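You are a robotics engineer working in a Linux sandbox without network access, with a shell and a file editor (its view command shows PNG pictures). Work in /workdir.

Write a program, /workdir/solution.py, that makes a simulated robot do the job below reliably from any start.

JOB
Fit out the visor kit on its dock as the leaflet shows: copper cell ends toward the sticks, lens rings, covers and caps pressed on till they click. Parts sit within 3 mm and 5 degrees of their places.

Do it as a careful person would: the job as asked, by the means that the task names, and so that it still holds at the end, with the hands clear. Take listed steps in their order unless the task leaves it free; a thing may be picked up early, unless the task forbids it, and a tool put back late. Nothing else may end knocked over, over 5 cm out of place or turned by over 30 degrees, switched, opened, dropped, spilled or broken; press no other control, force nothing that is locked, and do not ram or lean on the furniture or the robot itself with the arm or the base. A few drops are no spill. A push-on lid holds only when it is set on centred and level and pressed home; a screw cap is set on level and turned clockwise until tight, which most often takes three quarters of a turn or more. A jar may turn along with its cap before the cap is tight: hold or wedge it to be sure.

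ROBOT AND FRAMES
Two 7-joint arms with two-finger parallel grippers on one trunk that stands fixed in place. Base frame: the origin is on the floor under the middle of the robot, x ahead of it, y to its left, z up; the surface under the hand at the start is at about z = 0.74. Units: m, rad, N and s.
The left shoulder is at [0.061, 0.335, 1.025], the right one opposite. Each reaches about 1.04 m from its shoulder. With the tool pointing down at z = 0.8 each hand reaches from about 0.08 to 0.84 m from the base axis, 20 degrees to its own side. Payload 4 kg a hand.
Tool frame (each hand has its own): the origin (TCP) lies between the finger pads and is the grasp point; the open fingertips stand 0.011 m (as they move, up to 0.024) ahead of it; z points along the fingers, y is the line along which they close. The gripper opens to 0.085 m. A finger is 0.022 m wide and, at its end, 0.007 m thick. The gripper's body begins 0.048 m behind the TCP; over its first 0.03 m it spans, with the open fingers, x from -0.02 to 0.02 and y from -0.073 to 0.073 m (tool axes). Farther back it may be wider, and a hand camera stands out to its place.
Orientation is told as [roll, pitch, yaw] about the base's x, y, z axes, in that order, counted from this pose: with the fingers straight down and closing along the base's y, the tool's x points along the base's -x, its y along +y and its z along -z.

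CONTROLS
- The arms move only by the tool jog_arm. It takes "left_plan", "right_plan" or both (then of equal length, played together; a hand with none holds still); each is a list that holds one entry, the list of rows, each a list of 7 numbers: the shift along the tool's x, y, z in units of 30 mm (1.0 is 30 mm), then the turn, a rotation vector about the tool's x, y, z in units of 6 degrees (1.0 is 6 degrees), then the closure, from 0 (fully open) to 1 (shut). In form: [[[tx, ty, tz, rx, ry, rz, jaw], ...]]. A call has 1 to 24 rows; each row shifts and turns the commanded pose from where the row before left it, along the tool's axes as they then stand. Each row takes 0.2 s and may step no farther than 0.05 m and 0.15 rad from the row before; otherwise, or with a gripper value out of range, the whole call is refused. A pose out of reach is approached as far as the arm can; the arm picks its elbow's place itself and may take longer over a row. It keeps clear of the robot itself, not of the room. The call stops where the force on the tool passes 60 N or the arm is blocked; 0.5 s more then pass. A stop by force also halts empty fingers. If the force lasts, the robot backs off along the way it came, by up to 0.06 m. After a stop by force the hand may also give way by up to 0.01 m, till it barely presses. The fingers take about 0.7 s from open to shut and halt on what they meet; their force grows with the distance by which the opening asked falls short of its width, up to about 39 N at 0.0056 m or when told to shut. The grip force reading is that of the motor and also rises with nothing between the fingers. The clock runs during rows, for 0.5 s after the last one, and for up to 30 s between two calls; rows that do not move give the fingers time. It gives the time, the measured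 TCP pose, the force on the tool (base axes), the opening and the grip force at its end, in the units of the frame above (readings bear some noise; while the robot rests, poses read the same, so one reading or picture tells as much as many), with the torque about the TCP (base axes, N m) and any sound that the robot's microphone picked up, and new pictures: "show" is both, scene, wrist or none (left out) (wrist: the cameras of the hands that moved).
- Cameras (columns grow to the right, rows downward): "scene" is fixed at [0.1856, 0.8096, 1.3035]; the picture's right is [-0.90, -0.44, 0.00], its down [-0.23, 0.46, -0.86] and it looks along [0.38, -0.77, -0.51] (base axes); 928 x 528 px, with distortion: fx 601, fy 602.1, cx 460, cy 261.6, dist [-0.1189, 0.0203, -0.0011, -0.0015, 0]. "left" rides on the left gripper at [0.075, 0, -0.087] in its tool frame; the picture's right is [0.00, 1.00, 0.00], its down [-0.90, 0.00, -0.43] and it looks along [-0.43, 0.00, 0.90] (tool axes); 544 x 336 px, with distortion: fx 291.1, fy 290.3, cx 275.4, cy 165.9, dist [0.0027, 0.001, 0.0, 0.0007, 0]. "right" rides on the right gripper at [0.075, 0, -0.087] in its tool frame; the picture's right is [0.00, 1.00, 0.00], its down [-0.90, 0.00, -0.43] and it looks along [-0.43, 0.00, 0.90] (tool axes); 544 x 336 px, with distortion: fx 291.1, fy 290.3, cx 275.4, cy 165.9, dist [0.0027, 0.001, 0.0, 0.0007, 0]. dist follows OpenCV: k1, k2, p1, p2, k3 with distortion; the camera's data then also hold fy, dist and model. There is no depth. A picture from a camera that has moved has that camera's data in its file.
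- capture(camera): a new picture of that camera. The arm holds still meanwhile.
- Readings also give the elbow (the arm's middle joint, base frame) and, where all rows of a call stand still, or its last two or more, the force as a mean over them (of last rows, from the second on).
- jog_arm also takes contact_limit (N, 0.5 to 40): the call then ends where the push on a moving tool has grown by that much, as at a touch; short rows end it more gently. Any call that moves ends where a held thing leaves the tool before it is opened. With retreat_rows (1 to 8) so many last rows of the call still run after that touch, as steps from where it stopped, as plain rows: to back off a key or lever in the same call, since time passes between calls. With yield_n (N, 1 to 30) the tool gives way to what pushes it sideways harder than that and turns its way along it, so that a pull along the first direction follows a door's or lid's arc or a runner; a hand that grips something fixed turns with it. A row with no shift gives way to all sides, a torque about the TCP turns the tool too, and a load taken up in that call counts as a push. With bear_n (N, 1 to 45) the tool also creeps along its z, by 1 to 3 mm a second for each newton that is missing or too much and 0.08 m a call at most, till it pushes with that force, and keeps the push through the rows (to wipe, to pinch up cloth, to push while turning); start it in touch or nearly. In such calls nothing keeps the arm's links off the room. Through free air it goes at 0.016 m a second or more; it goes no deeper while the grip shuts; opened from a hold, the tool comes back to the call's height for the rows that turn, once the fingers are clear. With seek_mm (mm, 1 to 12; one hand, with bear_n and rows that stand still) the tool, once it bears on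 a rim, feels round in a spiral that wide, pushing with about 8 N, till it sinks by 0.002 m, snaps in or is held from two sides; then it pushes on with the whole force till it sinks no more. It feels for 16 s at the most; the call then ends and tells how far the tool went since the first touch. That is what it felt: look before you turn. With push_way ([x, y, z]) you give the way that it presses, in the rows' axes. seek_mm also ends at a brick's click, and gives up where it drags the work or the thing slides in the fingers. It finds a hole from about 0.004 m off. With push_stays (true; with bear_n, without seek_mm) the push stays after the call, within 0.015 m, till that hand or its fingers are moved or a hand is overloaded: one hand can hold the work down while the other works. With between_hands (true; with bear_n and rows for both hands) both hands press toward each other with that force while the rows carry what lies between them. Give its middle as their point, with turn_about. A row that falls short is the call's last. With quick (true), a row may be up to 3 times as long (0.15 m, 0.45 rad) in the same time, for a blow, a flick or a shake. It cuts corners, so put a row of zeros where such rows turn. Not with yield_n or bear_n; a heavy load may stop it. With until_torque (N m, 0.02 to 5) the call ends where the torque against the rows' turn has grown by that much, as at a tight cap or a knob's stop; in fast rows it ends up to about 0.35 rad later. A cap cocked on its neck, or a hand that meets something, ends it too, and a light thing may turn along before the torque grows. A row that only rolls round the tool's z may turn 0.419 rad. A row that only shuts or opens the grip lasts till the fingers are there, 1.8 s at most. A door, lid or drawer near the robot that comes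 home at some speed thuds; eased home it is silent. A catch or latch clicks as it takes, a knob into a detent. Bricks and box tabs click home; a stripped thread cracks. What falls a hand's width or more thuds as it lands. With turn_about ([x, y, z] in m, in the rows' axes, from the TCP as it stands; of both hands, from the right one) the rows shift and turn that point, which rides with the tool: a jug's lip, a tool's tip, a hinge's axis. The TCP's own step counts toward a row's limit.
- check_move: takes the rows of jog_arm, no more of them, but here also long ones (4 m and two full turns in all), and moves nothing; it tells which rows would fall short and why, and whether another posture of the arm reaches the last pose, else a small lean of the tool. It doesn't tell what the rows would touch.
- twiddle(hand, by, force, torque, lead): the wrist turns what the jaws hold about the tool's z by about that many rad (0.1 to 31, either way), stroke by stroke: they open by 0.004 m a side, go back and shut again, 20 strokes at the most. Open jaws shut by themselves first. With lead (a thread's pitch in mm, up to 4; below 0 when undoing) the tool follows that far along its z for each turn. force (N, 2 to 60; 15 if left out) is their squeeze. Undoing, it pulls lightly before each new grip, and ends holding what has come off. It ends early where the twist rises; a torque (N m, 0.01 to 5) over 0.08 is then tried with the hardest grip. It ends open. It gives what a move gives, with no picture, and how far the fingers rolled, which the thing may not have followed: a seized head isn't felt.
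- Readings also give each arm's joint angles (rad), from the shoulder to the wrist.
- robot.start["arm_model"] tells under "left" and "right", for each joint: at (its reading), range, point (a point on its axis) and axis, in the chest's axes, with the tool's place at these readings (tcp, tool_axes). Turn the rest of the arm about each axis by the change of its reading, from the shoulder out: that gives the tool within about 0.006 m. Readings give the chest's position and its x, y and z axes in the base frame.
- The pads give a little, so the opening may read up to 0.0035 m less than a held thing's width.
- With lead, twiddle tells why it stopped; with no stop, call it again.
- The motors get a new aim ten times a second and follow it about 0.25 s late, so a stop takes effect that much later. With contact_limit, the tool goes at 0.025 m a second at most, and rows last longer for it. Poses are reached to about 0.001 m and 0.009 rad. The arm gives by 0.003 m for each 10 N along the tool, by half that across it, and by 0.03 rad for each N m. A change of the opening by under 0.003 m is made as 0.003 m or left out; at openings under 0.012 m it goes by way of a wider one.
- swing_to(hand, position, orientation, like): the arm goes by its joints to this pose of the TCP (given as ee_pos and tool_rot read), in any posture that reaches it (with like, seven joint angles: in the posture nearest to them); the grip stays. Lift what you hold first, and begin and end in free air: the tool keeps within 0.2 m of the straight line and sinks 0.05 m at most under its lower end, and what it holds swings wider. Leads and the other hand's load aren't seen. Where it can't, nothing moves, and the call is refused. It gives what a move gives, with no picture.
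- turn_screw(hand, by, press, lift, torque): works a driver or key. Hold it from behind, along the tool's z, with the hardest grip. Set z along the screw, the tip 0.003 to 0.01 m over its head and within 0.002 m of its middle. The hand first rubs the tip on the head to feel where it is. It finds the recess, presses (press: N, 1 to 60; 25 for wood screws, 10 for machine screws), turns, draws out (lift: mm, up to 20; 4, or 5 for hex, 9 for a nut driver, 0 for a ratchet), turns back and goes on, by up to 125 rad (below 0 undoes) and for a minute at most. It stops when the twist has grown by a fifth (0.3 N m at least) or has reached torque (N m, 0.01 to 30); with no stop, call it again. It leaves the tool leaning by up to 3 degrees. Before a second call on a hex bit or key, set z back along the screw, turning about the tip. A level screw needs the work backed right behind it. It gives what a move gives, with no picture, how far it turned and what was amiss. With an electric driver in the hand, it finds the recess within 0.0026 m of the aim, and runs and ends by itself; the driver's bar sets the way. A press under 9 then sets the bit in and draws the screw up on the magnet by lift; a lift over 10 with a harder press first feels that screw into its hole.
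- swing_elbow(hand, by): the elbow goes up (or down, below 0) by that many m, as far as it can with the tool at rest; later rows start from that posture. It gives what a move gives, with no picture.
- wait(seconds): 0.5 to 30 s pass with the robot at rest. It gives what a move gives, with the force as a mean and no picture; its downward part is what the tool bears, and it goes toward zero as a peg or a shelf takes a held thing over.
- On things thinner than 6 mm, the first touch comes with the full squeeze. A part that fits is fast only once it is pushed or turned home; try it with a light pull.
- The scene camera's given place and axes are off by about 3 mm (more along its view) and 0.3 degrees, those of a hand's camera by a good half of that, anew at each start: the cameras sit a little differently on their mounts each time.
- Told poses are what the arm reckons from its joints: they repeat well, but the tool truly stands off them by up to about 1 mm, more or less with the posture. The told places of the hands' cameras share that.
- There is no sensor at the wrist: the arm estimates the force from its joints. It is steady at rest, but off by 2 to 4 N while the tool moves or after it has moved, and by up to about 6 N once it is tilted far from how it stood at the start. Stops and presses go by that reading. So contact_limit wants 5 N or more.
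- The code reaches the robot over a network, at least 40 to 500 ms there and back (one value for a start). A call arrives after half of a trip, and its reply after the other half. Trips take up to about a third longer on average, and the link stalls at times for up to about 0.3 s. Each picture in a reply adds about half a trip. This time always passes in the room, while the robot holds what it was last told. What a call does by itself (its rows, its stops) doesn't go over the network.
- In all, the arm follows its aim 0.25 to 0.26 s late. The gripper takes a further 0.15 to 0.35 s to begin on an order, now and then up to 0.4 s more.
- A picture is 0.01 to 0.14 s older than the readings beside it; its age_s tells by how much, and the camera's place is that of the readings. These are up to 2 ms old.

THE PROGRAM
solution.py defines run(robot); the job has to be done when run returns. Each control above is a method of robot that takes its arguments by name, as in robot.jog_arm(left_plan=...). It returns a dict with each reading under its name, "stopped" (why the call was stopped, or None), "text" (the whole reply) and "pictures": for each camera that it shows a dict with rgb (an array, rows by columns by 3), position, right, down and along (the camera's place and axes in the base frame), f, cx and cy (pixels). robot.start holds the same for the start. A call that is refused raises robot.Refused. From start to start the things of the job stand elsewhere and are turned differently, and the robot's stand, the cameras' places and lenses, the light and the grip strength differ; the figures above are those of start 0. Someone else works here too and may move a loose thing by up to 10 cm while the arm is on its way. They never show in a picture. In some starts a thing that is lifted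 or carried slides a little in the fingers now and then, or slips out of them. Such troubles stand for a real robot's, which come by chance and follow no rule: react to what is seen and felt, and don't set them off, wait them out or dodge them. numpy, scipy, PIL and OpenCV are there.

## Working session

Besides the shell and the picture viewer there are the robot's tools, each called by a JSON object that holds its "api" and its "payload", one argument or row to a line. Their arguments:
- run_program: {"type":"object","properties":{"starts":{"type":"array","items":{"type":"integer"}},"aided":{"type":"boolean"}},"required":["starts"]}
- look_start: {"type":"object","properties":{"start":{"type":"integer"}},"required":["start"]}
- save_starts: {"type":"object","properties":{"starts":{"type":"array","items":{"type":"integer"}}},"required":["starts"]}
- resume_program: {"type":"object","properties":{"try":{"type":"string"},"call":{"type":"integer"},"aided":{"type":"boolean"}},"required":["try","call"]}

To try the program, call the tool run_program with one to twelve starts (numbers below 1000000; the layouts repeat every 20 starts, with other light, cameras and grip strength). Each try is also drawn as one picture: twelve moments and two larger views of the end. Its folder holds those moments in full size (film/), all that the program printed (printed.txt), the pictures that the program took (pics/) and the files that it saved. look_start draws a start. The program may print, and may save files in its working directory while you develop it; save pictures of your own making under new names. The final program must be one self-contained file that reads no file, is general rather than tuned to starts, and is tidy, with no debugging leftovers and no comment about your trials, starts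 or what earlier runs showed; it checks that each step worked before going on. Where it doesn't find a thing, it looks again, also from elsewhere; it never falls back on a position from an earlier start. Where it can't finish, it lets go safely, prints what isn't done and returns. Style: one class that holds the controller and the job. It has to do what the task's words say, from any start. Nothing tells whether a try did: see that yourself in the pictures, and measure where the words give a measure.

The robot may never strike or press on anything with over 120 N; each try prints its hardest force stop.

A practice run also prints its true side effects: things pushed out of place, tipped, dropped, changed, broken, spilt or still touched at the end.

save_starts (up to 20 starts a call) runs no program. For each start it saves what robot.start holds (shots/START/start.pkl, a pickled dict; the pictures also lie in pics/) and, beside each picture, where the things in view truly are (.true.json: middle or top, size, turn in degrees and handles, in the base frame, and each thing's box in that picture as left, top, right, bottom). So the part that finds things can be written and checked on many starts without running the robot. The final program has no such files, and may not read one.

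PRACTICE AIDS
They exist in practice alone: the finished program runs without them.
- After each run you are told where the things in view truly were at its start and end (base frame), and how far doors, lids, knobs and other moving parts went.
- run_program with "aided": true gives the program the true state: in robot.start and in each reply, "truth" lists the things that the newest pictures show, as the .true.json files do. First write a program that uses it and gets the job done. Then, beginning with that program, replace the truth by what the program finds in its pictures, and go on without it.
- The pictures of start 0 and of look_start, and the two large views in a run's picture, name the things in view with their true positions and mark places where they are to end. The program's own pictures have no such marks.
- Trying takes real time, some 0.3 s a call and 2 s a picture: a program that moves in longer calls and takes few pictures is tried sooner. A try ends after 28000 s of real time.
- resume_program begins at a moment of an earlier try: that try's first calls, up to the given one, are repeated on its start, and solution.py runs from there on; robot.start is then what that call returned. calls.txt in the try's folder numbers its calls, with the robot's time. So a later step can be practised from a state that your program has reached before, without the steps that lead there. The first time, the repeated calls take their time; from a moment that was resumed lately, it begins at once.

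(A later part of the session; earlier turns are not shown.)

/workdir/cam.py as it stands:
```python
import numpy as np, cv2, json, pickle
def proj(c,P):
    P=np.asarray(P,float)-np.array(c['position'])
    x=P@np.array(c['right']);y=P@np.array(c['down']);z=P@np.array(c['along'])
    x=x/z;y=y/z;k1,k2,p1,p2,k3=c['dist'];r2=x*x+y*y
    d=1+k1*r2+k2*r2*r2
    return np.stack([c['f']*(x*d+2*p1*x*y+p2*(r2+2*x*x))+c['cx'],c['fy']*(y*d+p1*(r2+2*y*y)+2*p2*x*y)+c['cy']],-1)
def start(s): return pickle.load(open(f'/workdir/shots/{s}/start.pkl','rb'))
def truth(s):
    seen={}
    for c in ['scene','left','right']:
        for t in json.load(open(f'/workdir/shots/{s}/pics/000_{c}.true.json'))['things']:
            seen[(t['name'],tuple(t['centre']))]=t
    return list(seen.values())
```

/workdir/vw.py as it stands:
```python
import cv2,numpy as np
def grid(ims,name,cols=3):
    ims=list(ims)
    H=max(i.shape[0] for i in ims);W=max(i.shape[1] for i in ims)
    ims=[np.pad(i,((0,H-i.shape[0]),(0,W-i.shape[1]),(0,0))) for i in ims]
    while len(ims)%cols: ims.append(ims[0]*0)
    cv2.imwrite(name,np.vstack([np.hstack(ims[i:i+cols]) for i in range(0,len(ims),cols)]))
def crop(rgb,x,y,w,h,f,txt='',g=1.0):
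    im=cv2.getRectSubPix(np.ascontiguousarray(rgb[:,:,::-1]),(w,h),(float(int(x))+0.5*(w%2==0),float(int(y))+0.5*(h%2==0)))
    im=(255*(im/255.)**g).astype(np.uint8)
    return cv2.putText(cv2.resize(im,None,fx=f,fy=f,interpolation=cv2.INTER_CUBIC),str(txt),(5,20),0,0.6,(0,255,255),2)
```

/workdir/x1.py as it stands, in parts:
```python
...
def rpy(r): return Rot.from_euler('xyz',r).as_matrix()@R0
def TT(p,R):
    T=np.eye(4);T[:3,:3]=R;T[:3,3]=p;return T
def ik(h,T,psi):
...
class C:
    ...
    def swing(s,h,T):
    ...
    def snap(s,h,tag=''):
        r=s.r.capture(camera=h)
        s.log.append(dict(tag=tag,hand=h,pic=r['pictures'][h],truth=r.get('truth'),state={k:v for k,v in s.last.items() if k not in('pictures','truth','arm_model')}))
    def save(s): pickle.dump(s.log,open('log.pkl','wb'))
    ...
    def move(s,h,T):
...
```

View /workdir/v/a.png

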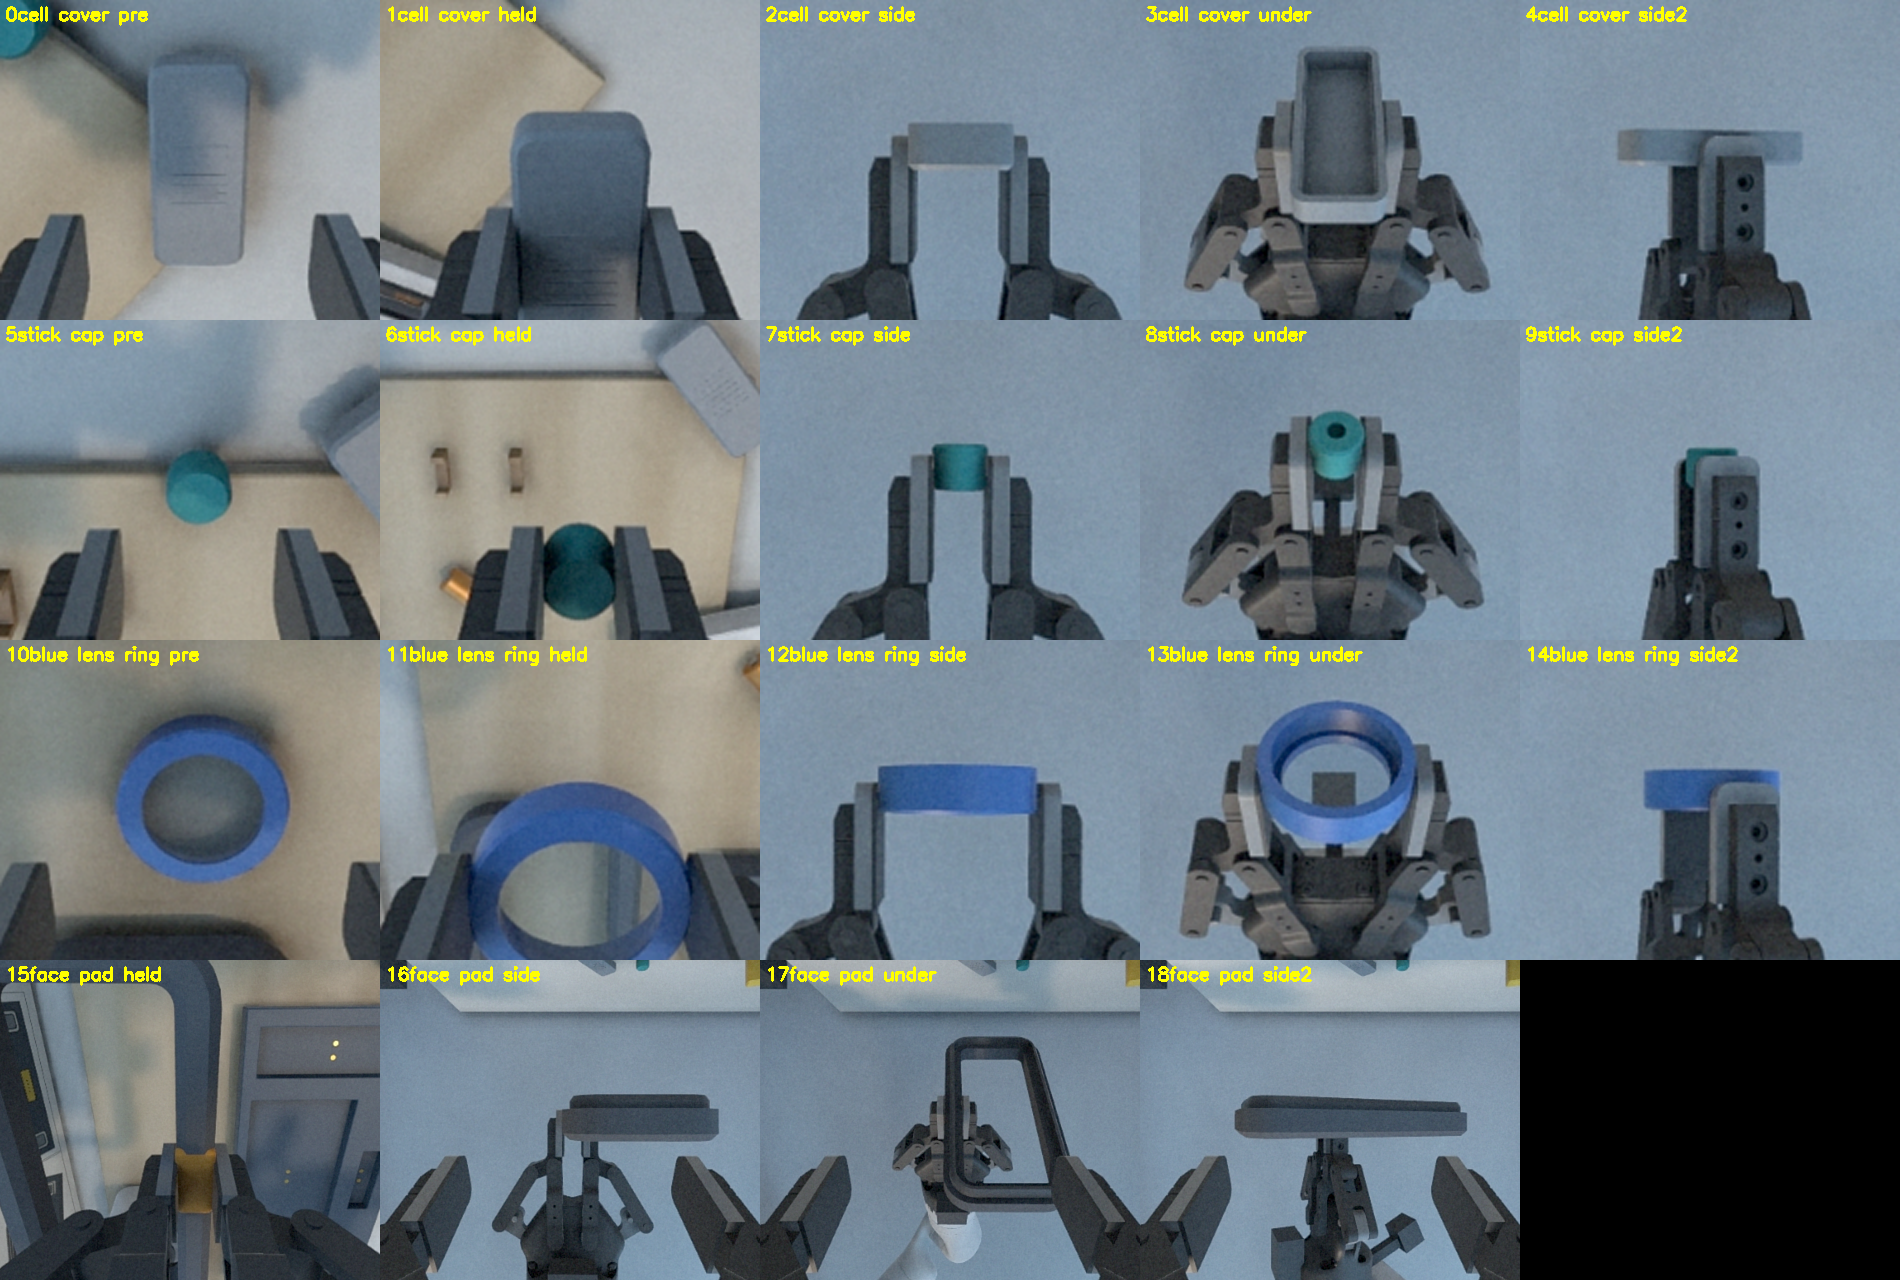

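```bash
cd /workdir; cat >> vw.py <<'E'
from cam import proj
from scipy.spatial.transform import Rotation as Rot
def toolT(st,h):
    T=np.eye(4);T[:3,:3]=Rot.from_euler('xyz',st[h+'_tool_rot']).as_matrix()@np.diag([-1,1,-1]);T[:3,3]=st[h+'_ee_pos'];return T
def ortho(c,o,ex,ey,xr,yr,ppm=8,step=10,g=0.7,txt=''):
    xs=np.arange(xr[0]*ppm,xr[1]*ppm)/ppm;ys=np.arange(yr[0]*ppm,yr[1]*ppm)/ppm
    u,v=np.meshgrid(xs,ys)
    m=proj(c,np.array(o)+u[...,None]*np.array(ex)/1000+v[...,None]*np.array(ey)/1000).astype(np.float32)
    im=cv2.remap(np.ascontiguousarray(c['rgb'][:,:,::-1]),m[...,0],m[...,1],cv2.INTER_CUBIC)
    im=(255*(im/255.)**g).astype(np.uint8);ov=im.copy()
    for x in range(-300,300,step):
        if xr[0]<=x<xr[1]: cv2.line(ov,(int((x-xr[0])*ppm),0),(int((x-xr[0])*ppm),9999),(0,255,255),1);cv2.putText(im,str(x),(int((x-xr[0])*ppm)+2,12),0,0.4,(0,0,255),1)
        if yr[0]<=x<yr[1]: cv2.line(ov,(0,int((x-yr[0])*ppm)),(9999,int((x-yr[0])*ppm)),(0,255,255),1);cv2.putText(im,str(x),(2,int((x-yr[0])*ppm)-2),0,0.4,(0,0,255),1)
    return cv2.addWeighted(im,0.75,ov,0.25,0)
E
python3 - <<'E'
import pickle
from vw import *
L=pickle.load(open('runs/006_start11/log.pkl','rb'))
for l in L: print(l['tag'],l['state']['right_opening'],l['state']['right_grasp_force'])
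def side(i,x=0.0,xr=(-80,80),yr=(-75,35),ppm=6):
    T=toolT(L[i]['state'],'right');return ortho(L[i]['pic'],T[:3,3]+T[:3,0]*x,T[:3,1],T[:3,2],xr,yr,ppm)
T=toolT(L[18]['state'],'right')
grid([side(7,-0.011),side(12,-0.011),side(16,-0.075,(-40,120)),ortho(L[18]['pic'],T[:3,3],T[:3,0],T[:3,2],(-160,160),(-150,70),3)],'v/a.png',2)
E
```

```text
cell cover pre 0.0505 0.1
cell cover held 0.0275 37.3
cell cover side 0.0275 36.7
cell cover under 0.0275 36.7
cell cover side2 0.0275 36.9
stick cap pre 0.0348 0.1
stick cap held 0.0168 36.7
stick cap side 0.0168 36.8
stick cap under 0.0168 36.6
stick cap side2 0.0168 36.7
blue lens ring pre 0.0647 0.0
blue lens ring held 0.0484 36.4
blue lens ring side 0.0484 36.8
blue lens ring under 0.0484 37.0
blue lens ring side2 0.0484 36.6
face pad held 0.0151 36.9
face pad side 0.0151 36.9
face pad under 0.0151 37.0
face pad side2 0.0151 37.4
```

View /workdir/v/a.png

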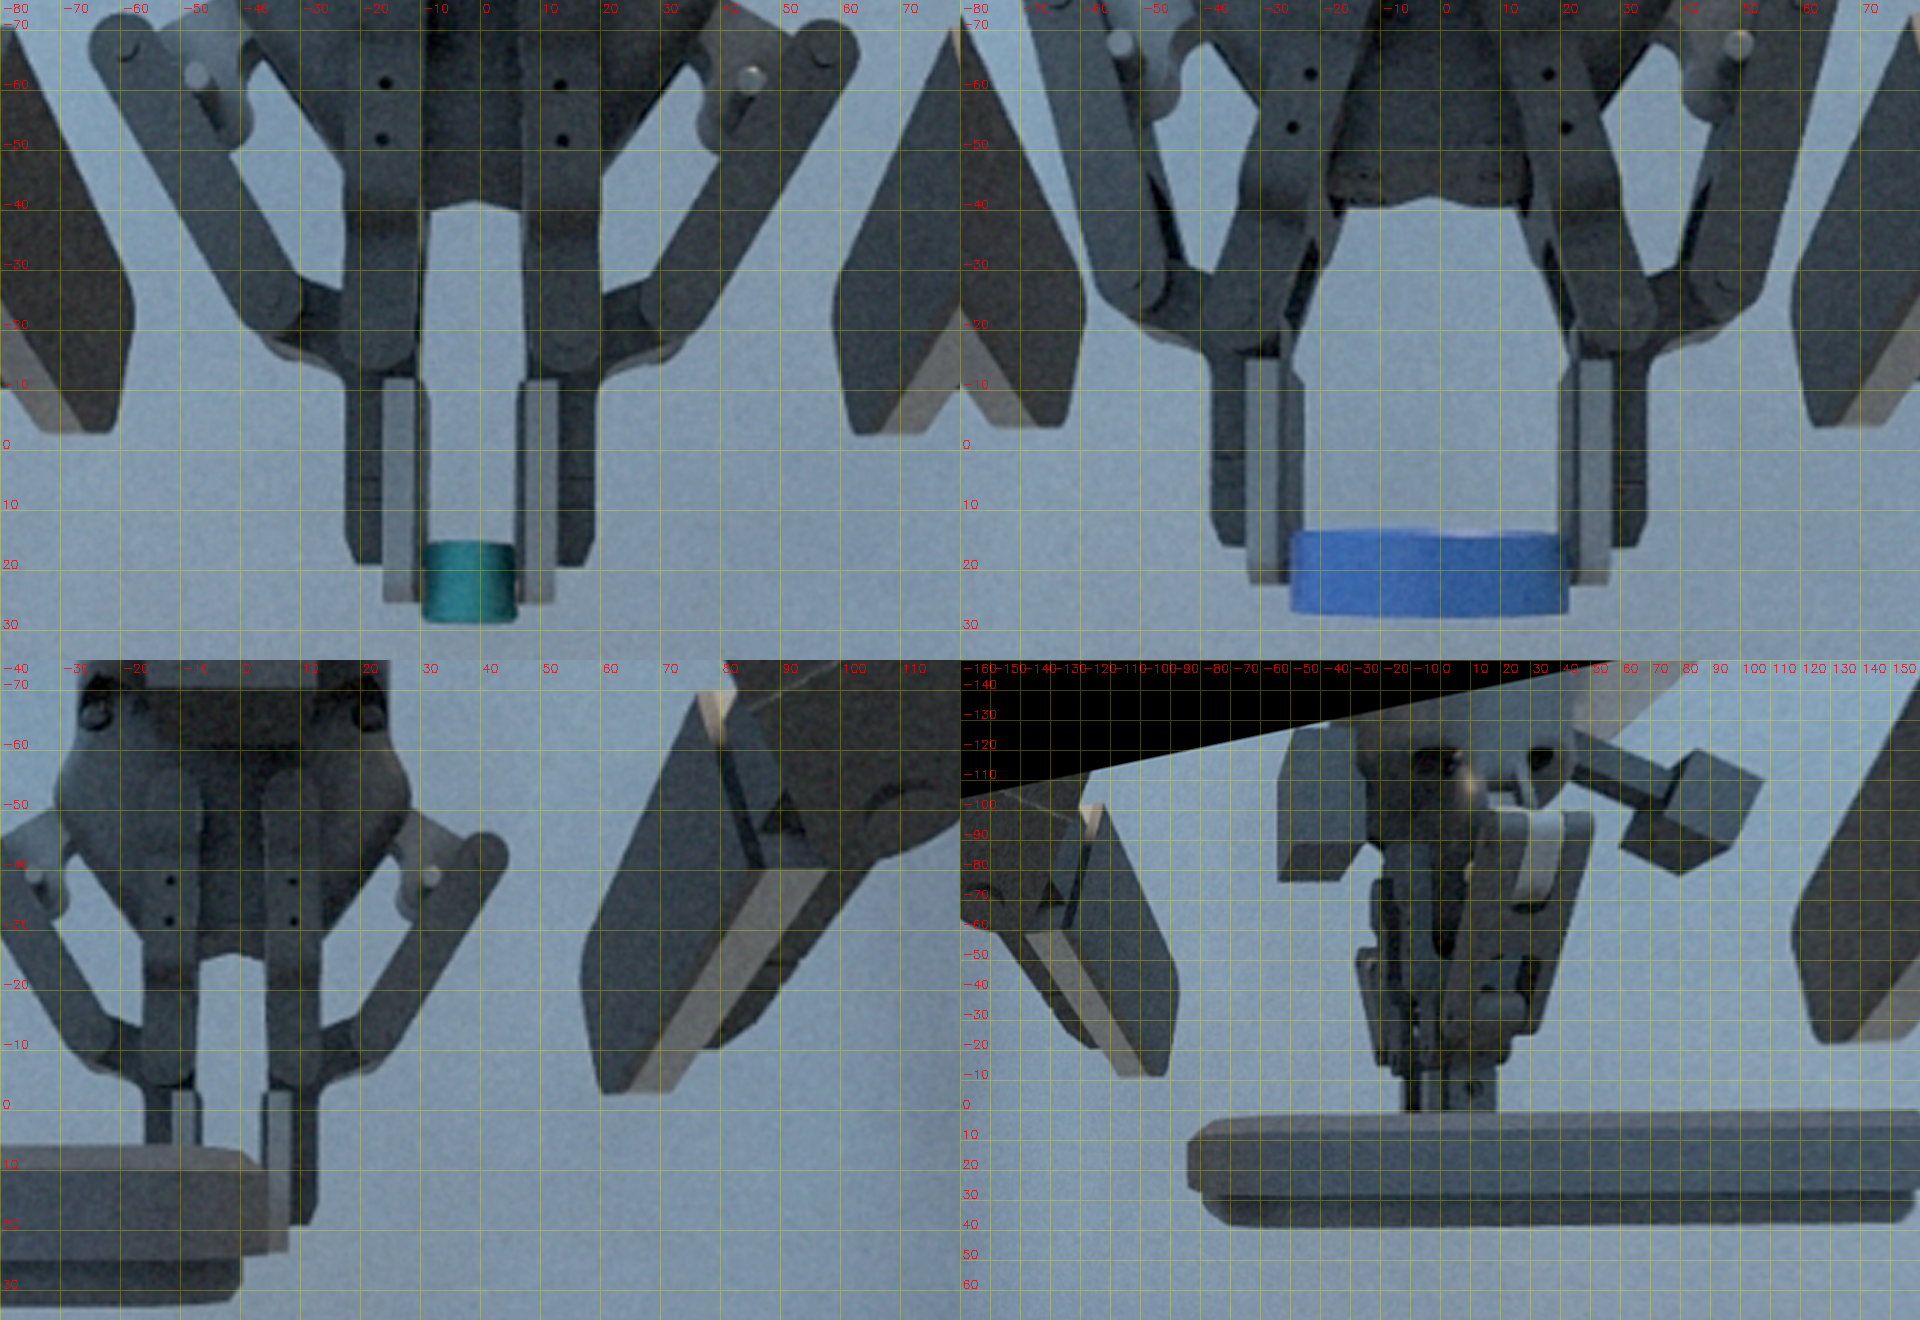

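```bash
cd /workdir
cat x1.py > solution.py; cat >> solution.py <<'E'
def ok(h,T):
    q=ik(h,T,0)
    return q is not None and abs(q[6])<2.7 and 0.3<q[5]<1.9 and 0.25<q[3]<2.35 and abs(q[4])<2 and abs(q[2])<0.1
def best(h,T): return ik(h,T,0)
def run(robot):
    c=C(robot);rng=np.random.default_rng(int(robot.start['left_ee_pos'][0]*1e4))
    c.log.append(dict(tag='start',pics=robot.start['pictures'],truth=robot.start['truth'],state={k:v for k,v in robot.start.items() if k not in('pictures','truth')}))
    R=Rot.from_rotvec([0,-0.4,0]).as_matrix()@rpy([0,0,np.pi])
    def sv(x,y): return TT(np.array([x,y,1.1])-R@[0.075,0,-0.087],R)
    park={h:TT([0.4,0.33*s,1.02],rpy([0,0,np.pi])) for h,s in(('left',1),('right',-1))}
    for h in('right','left'): c.swing(h,park[h])
    tr={}
    for h,ys in(('left',(0.1,0.36)),('right',(-0.09,-0.31))):
        for x,y in((0.52,ys[0]),(0.72,ys[0]),(0.72,ys[1]),(0.52,ys[1])):
            c.move(h,sv(x,y));c.snap(h,'survey')
            for t in c.log[-1]['truth']: tr[(t['name'],t['centre'][1]>0.1 if t['name'] in('battery cell','cell cover','control wand','stick cap') else 0)]=t
        c.move(h,park[h])
    pad=tr[('face pad',0)]['centre'];bx,by=pad[0]-0.092,pad[1]+0.11
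    G=np.array([[x,y,z] for x,y,z in[(0.107,0.022,-0.09),(0.107,-0.022,-0.09),(0.02,0.075,-0.04),(0.02,-0.075,-0.04),(-0.02,0.075,-0.04),(-0.02,-0.075,-0.04),(0.011,0.055,0.012),(-0.011,0.055,0.012),(0.011,-0.055,0.012),(-0.011,-0.055,0.012),(-0.056,0,-0.08)]])
    def free(T):
        P=G@T[:3,:3].T+T[:3,3]
        return (P[:,0]<bx+0.16+0.5*(P[:,2]-0.74)).all() and P[:,1].min()>by-0.57 and P[:,2].min()>0.812
    for h,s in(('left',1),('right',-1)):
        for t in sorted(tr.values(),key=lambda t:t['centre'][0]):
            n=t['name'];p=np.array(t['centre'])
            if 'visor kit' in n or (p[1]-by)*s<0: continue
            up={'charging dock':0.17,'trial visor':0.12,'face pad':0.12}.get(n,0.075)
            out=p-[0.06,0.33*s,0];out[2]=0;out/=np.linalg.norm(out)
            cand=[]
            for tilt in(0,0.12,0.24,0.36,0.5):
                for yaw in np.arange(24)*np.pi/12:
                    Rr=Rot.from_rotvec(np.cross(out,[0,0,1])*tilt).as_matrix()@rpy([0,0,yaw])
                    B=TT(p-Rr[:,2]*up*(1+tilt),Rr)
                    A=B.copy();A[:3,3]+=-out*0.03+[0,0,0.03]+Rr[:,1]*0.05*np.sign(Rr[:,1]@-out)
                    if ok(h,A) and ok(h,B) and free(A) and free(B):
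                        cand.append((tilt*10+rng.random()+0.15*abs(ik(h,B,0)[6]-c.last[h+'_joint angles'][6]),A,B))
            if not cand: print('none',n);continue
            _,A,B=min(cand,key=lambda x:x[0])
            c.move(h,A);c.snap(h,n);c.move(h,B);c.snap(h,n);c.move(h,A)
        c.move(h,park[h])
    c.save()
E
sed -i 's/^        print(/        0 and print(/; s/^            print(/            0 and print(/' solution.py
```

```text
(no output)
```

{"api": "run_program", "payload": {
  "starts": [16,5],
  "aided": true
}}

```text
start 16: the program ran to its end; ended at 134 s after 98 calls; force stops 0; side effects: none; picture: runs/007_start16/film.png
truly, at the start (base frame, m): charging dock middle [0.572, -0.078, 0.761], turned -90.0 degrees; trial visor middle [0.732, 0.027, 0.777], turned -90.0 degrees; face pad middle [0.732, -0.188, 0.762], turned -90.0 degrees; power pack middle [0.653, -0.465, 0.77], turned 49.0 degrees; control wand middle [0.484, 0.258, 0.764], turned -101.0 degrees; battery cell middle [0.582, 0.261, 0.756], turned 26.0 degrees; control wand middle [0.565, -0.3, 0.764], turned -86.0 degrees; battery cell middle [0.579, -0.387, 0.756], turned -81.0 degrees; blue lens ring middle [0.795, -0.382, 0.754], turned -18.0 degrees; cell cover middle [0.741, 0.178, 0.755], turned -74.0 degrees; stick cap middle [0.595, 0.16, 0.756], turned 153.0 degrees; red lens ring middle [0.751, 0.274, 0.756], turned 143.0 degrees; cell cover middle [0.502, -0.375, 0.755], turned 44.0 degrees; stick cap middle [0.584, -0.475, 0.747], turned -15.0 degrees; visor kit board middle [0.64, -0.078, 0.75], turned -90.0 degrees
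truly, at the end (base frame, m): charging dock middle [0.572, -0.078, 0.761], turned -90.0 degrees; trial visor middle [0.732, 0.027, 0.777], turned -90.0 degrees; face pad middle [0.732, -0.188, 0.762], turned -90.0 degrees; power pack middle [0.653, -0.465, 0.77], turned 49.0 degrees; control wand middle [0.484, 0.258, 0.764], turned -101.0 degrees; battery cell middle [0.582, 0.261, 0.756], turned 26.0 degrees; control wand middle [0.565, -0.3, 0.764], turned -86.0 degrees; battery cell middle [0.579, -0.387, 0.756], turned -81.0 degrees; blue lens ring middle [0.795, -0.382, 0.754], turned -18.0 degrees; cell cover middle [0.741, 0.178, 0.755], turned -74.0 degrees; stick cap middle [0.595, 0.16, 0.756], turned 153.0 degrees; red lens ring middle [0.751, 0.274, 0.756], turned 143.0 degrees; cell cover middle [0.502, -0.375, 0.755], turned 44.0 degrees; stick cap middle [0.584, -0.475, 0.747], turned -15.0 degrees; visor kit board middle [0.64, -0.078, 0.75], turned -90.0 degrees

start 5: the program ran to its end; ended at 171 s after 92 calls; force stops 0; side effects: none; picture: runs/007_start5/film.png
truly, at the start (base frame, m): charging dock middle [0.563, 0.068, 0.761], turned -91.0 degrees; trial visor middle [0.724, 0.171, 0.777], turned -91.0 degrees; face pad middle [0.722, -0.044, 0.762], turned -91.0 degrees; power pack middle [0.649, -0.338, 0.755], turned -41.0 degrees; control wand middle [0.532, 0.342, 0.764], turned 174.0 degrees; battery cell middle [0.583, 0.487, 0.747], turned -74.0 degrees; control wand middle [0.554, -0.154, 0.764], turned -87.0 degrees; battery cell middle [0.6, -0.23, 0.756], turned -73.0 degrees; blue lens ring middle [0.674, -0.183, 0.756], turned -91.0 degrees; cell cover middle [0.78, 0.342, 0.755], turned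 -76.0 degrees; stick cap middle [0.64, 0.347, 0.756], turned 175.0 degrees; red lens ring middle [0.682, 0.431, 0.756], turned -81.0 degrees; cell cover middle [0.766, -0.251, 0.755], turned -148.0 degrees; stick cap middle [0.591, -0.313, 0.749], turned 0.0 degrees; visor kit board middle [0.631, 0.067, 0.75], turned -91.0 degrees
truly, at the end (base frame, m): charging dock middle [0.563, 0.068, 0.761], turned -91.0 degrees; trial visor middle [0.724, 0.171, 0.777], turned -91.0 degrees; face pad middle [0.722, -0.044, 0.762], turned -91.0 degrees; power pack middle [0.649, -0.338, 0.755], turned -41.0 degrees; control wand middle [0.532, 0.342, 0.764], turned 174.0 degrees; battery cell middle [0.583, 0.487, 0.747], turned -74.0 degrees; control wand middle [0.554, -0.154, 0.764], turned -87.0 degrees; battery cell middle [0.6, -0.23, 0.756], turned -73.0 degrees; blue lens ring middle [0.674, -0.183, 0.756], turned -91.0 degrees; cell cover middle [0.78, 0.342, 0.755], turned -76.0 degrees; stick cap middle [0.64, 0.347, 0.756], turned 175.0 degrees; red lens ring middle [0.682, 0.431, 0.756], turned -81.0 degrees; cell cover middle [0.766, -0.251, 0.755], turned -148.0 degrees; stick cap middle [0.591, -0.313, 0.749], turned 0.0 degrees; visor kit board middle [0.631, 0.067, 0.75], turned -91.0 degrees
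```

```bash
cd /workdir; ls runs; python3 - <<'E'
import pickle,glob
from vw import *
L=pickle.load(open(glob.glob('runs/*_start16/log.pkl')[0],'rb'))
grid([crop(l['pic']['rgb'],272,168,544,336,0.7,str(i)+l['tag']) for i,l in enumerate(L) if i],'v/a.png',5)
E
```

```text
002_start12
003_start0
004_start0
005_start11
006_start11
007_start16
007_start5
```

View /workdir/v/a.png

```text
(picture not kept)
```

```bash
cd /workdir; cp solution.py collect.py; ls; tail -5 solution.py
```

```text
ba.py
cam.py
collect.py
kin.py
pics
runs
shots
solution.py
start0
tab.py
v
vw.py
x1.py
            if not cand: print('none',n);continue
            _,A,B=min(cand,key=lambda x:x[0])
            c.move(h,A);c.snap(h,n);c.move(h,B);c.snap(h,n);c.move(h,A)
        c.move(h,park[h])
    c.save()
```

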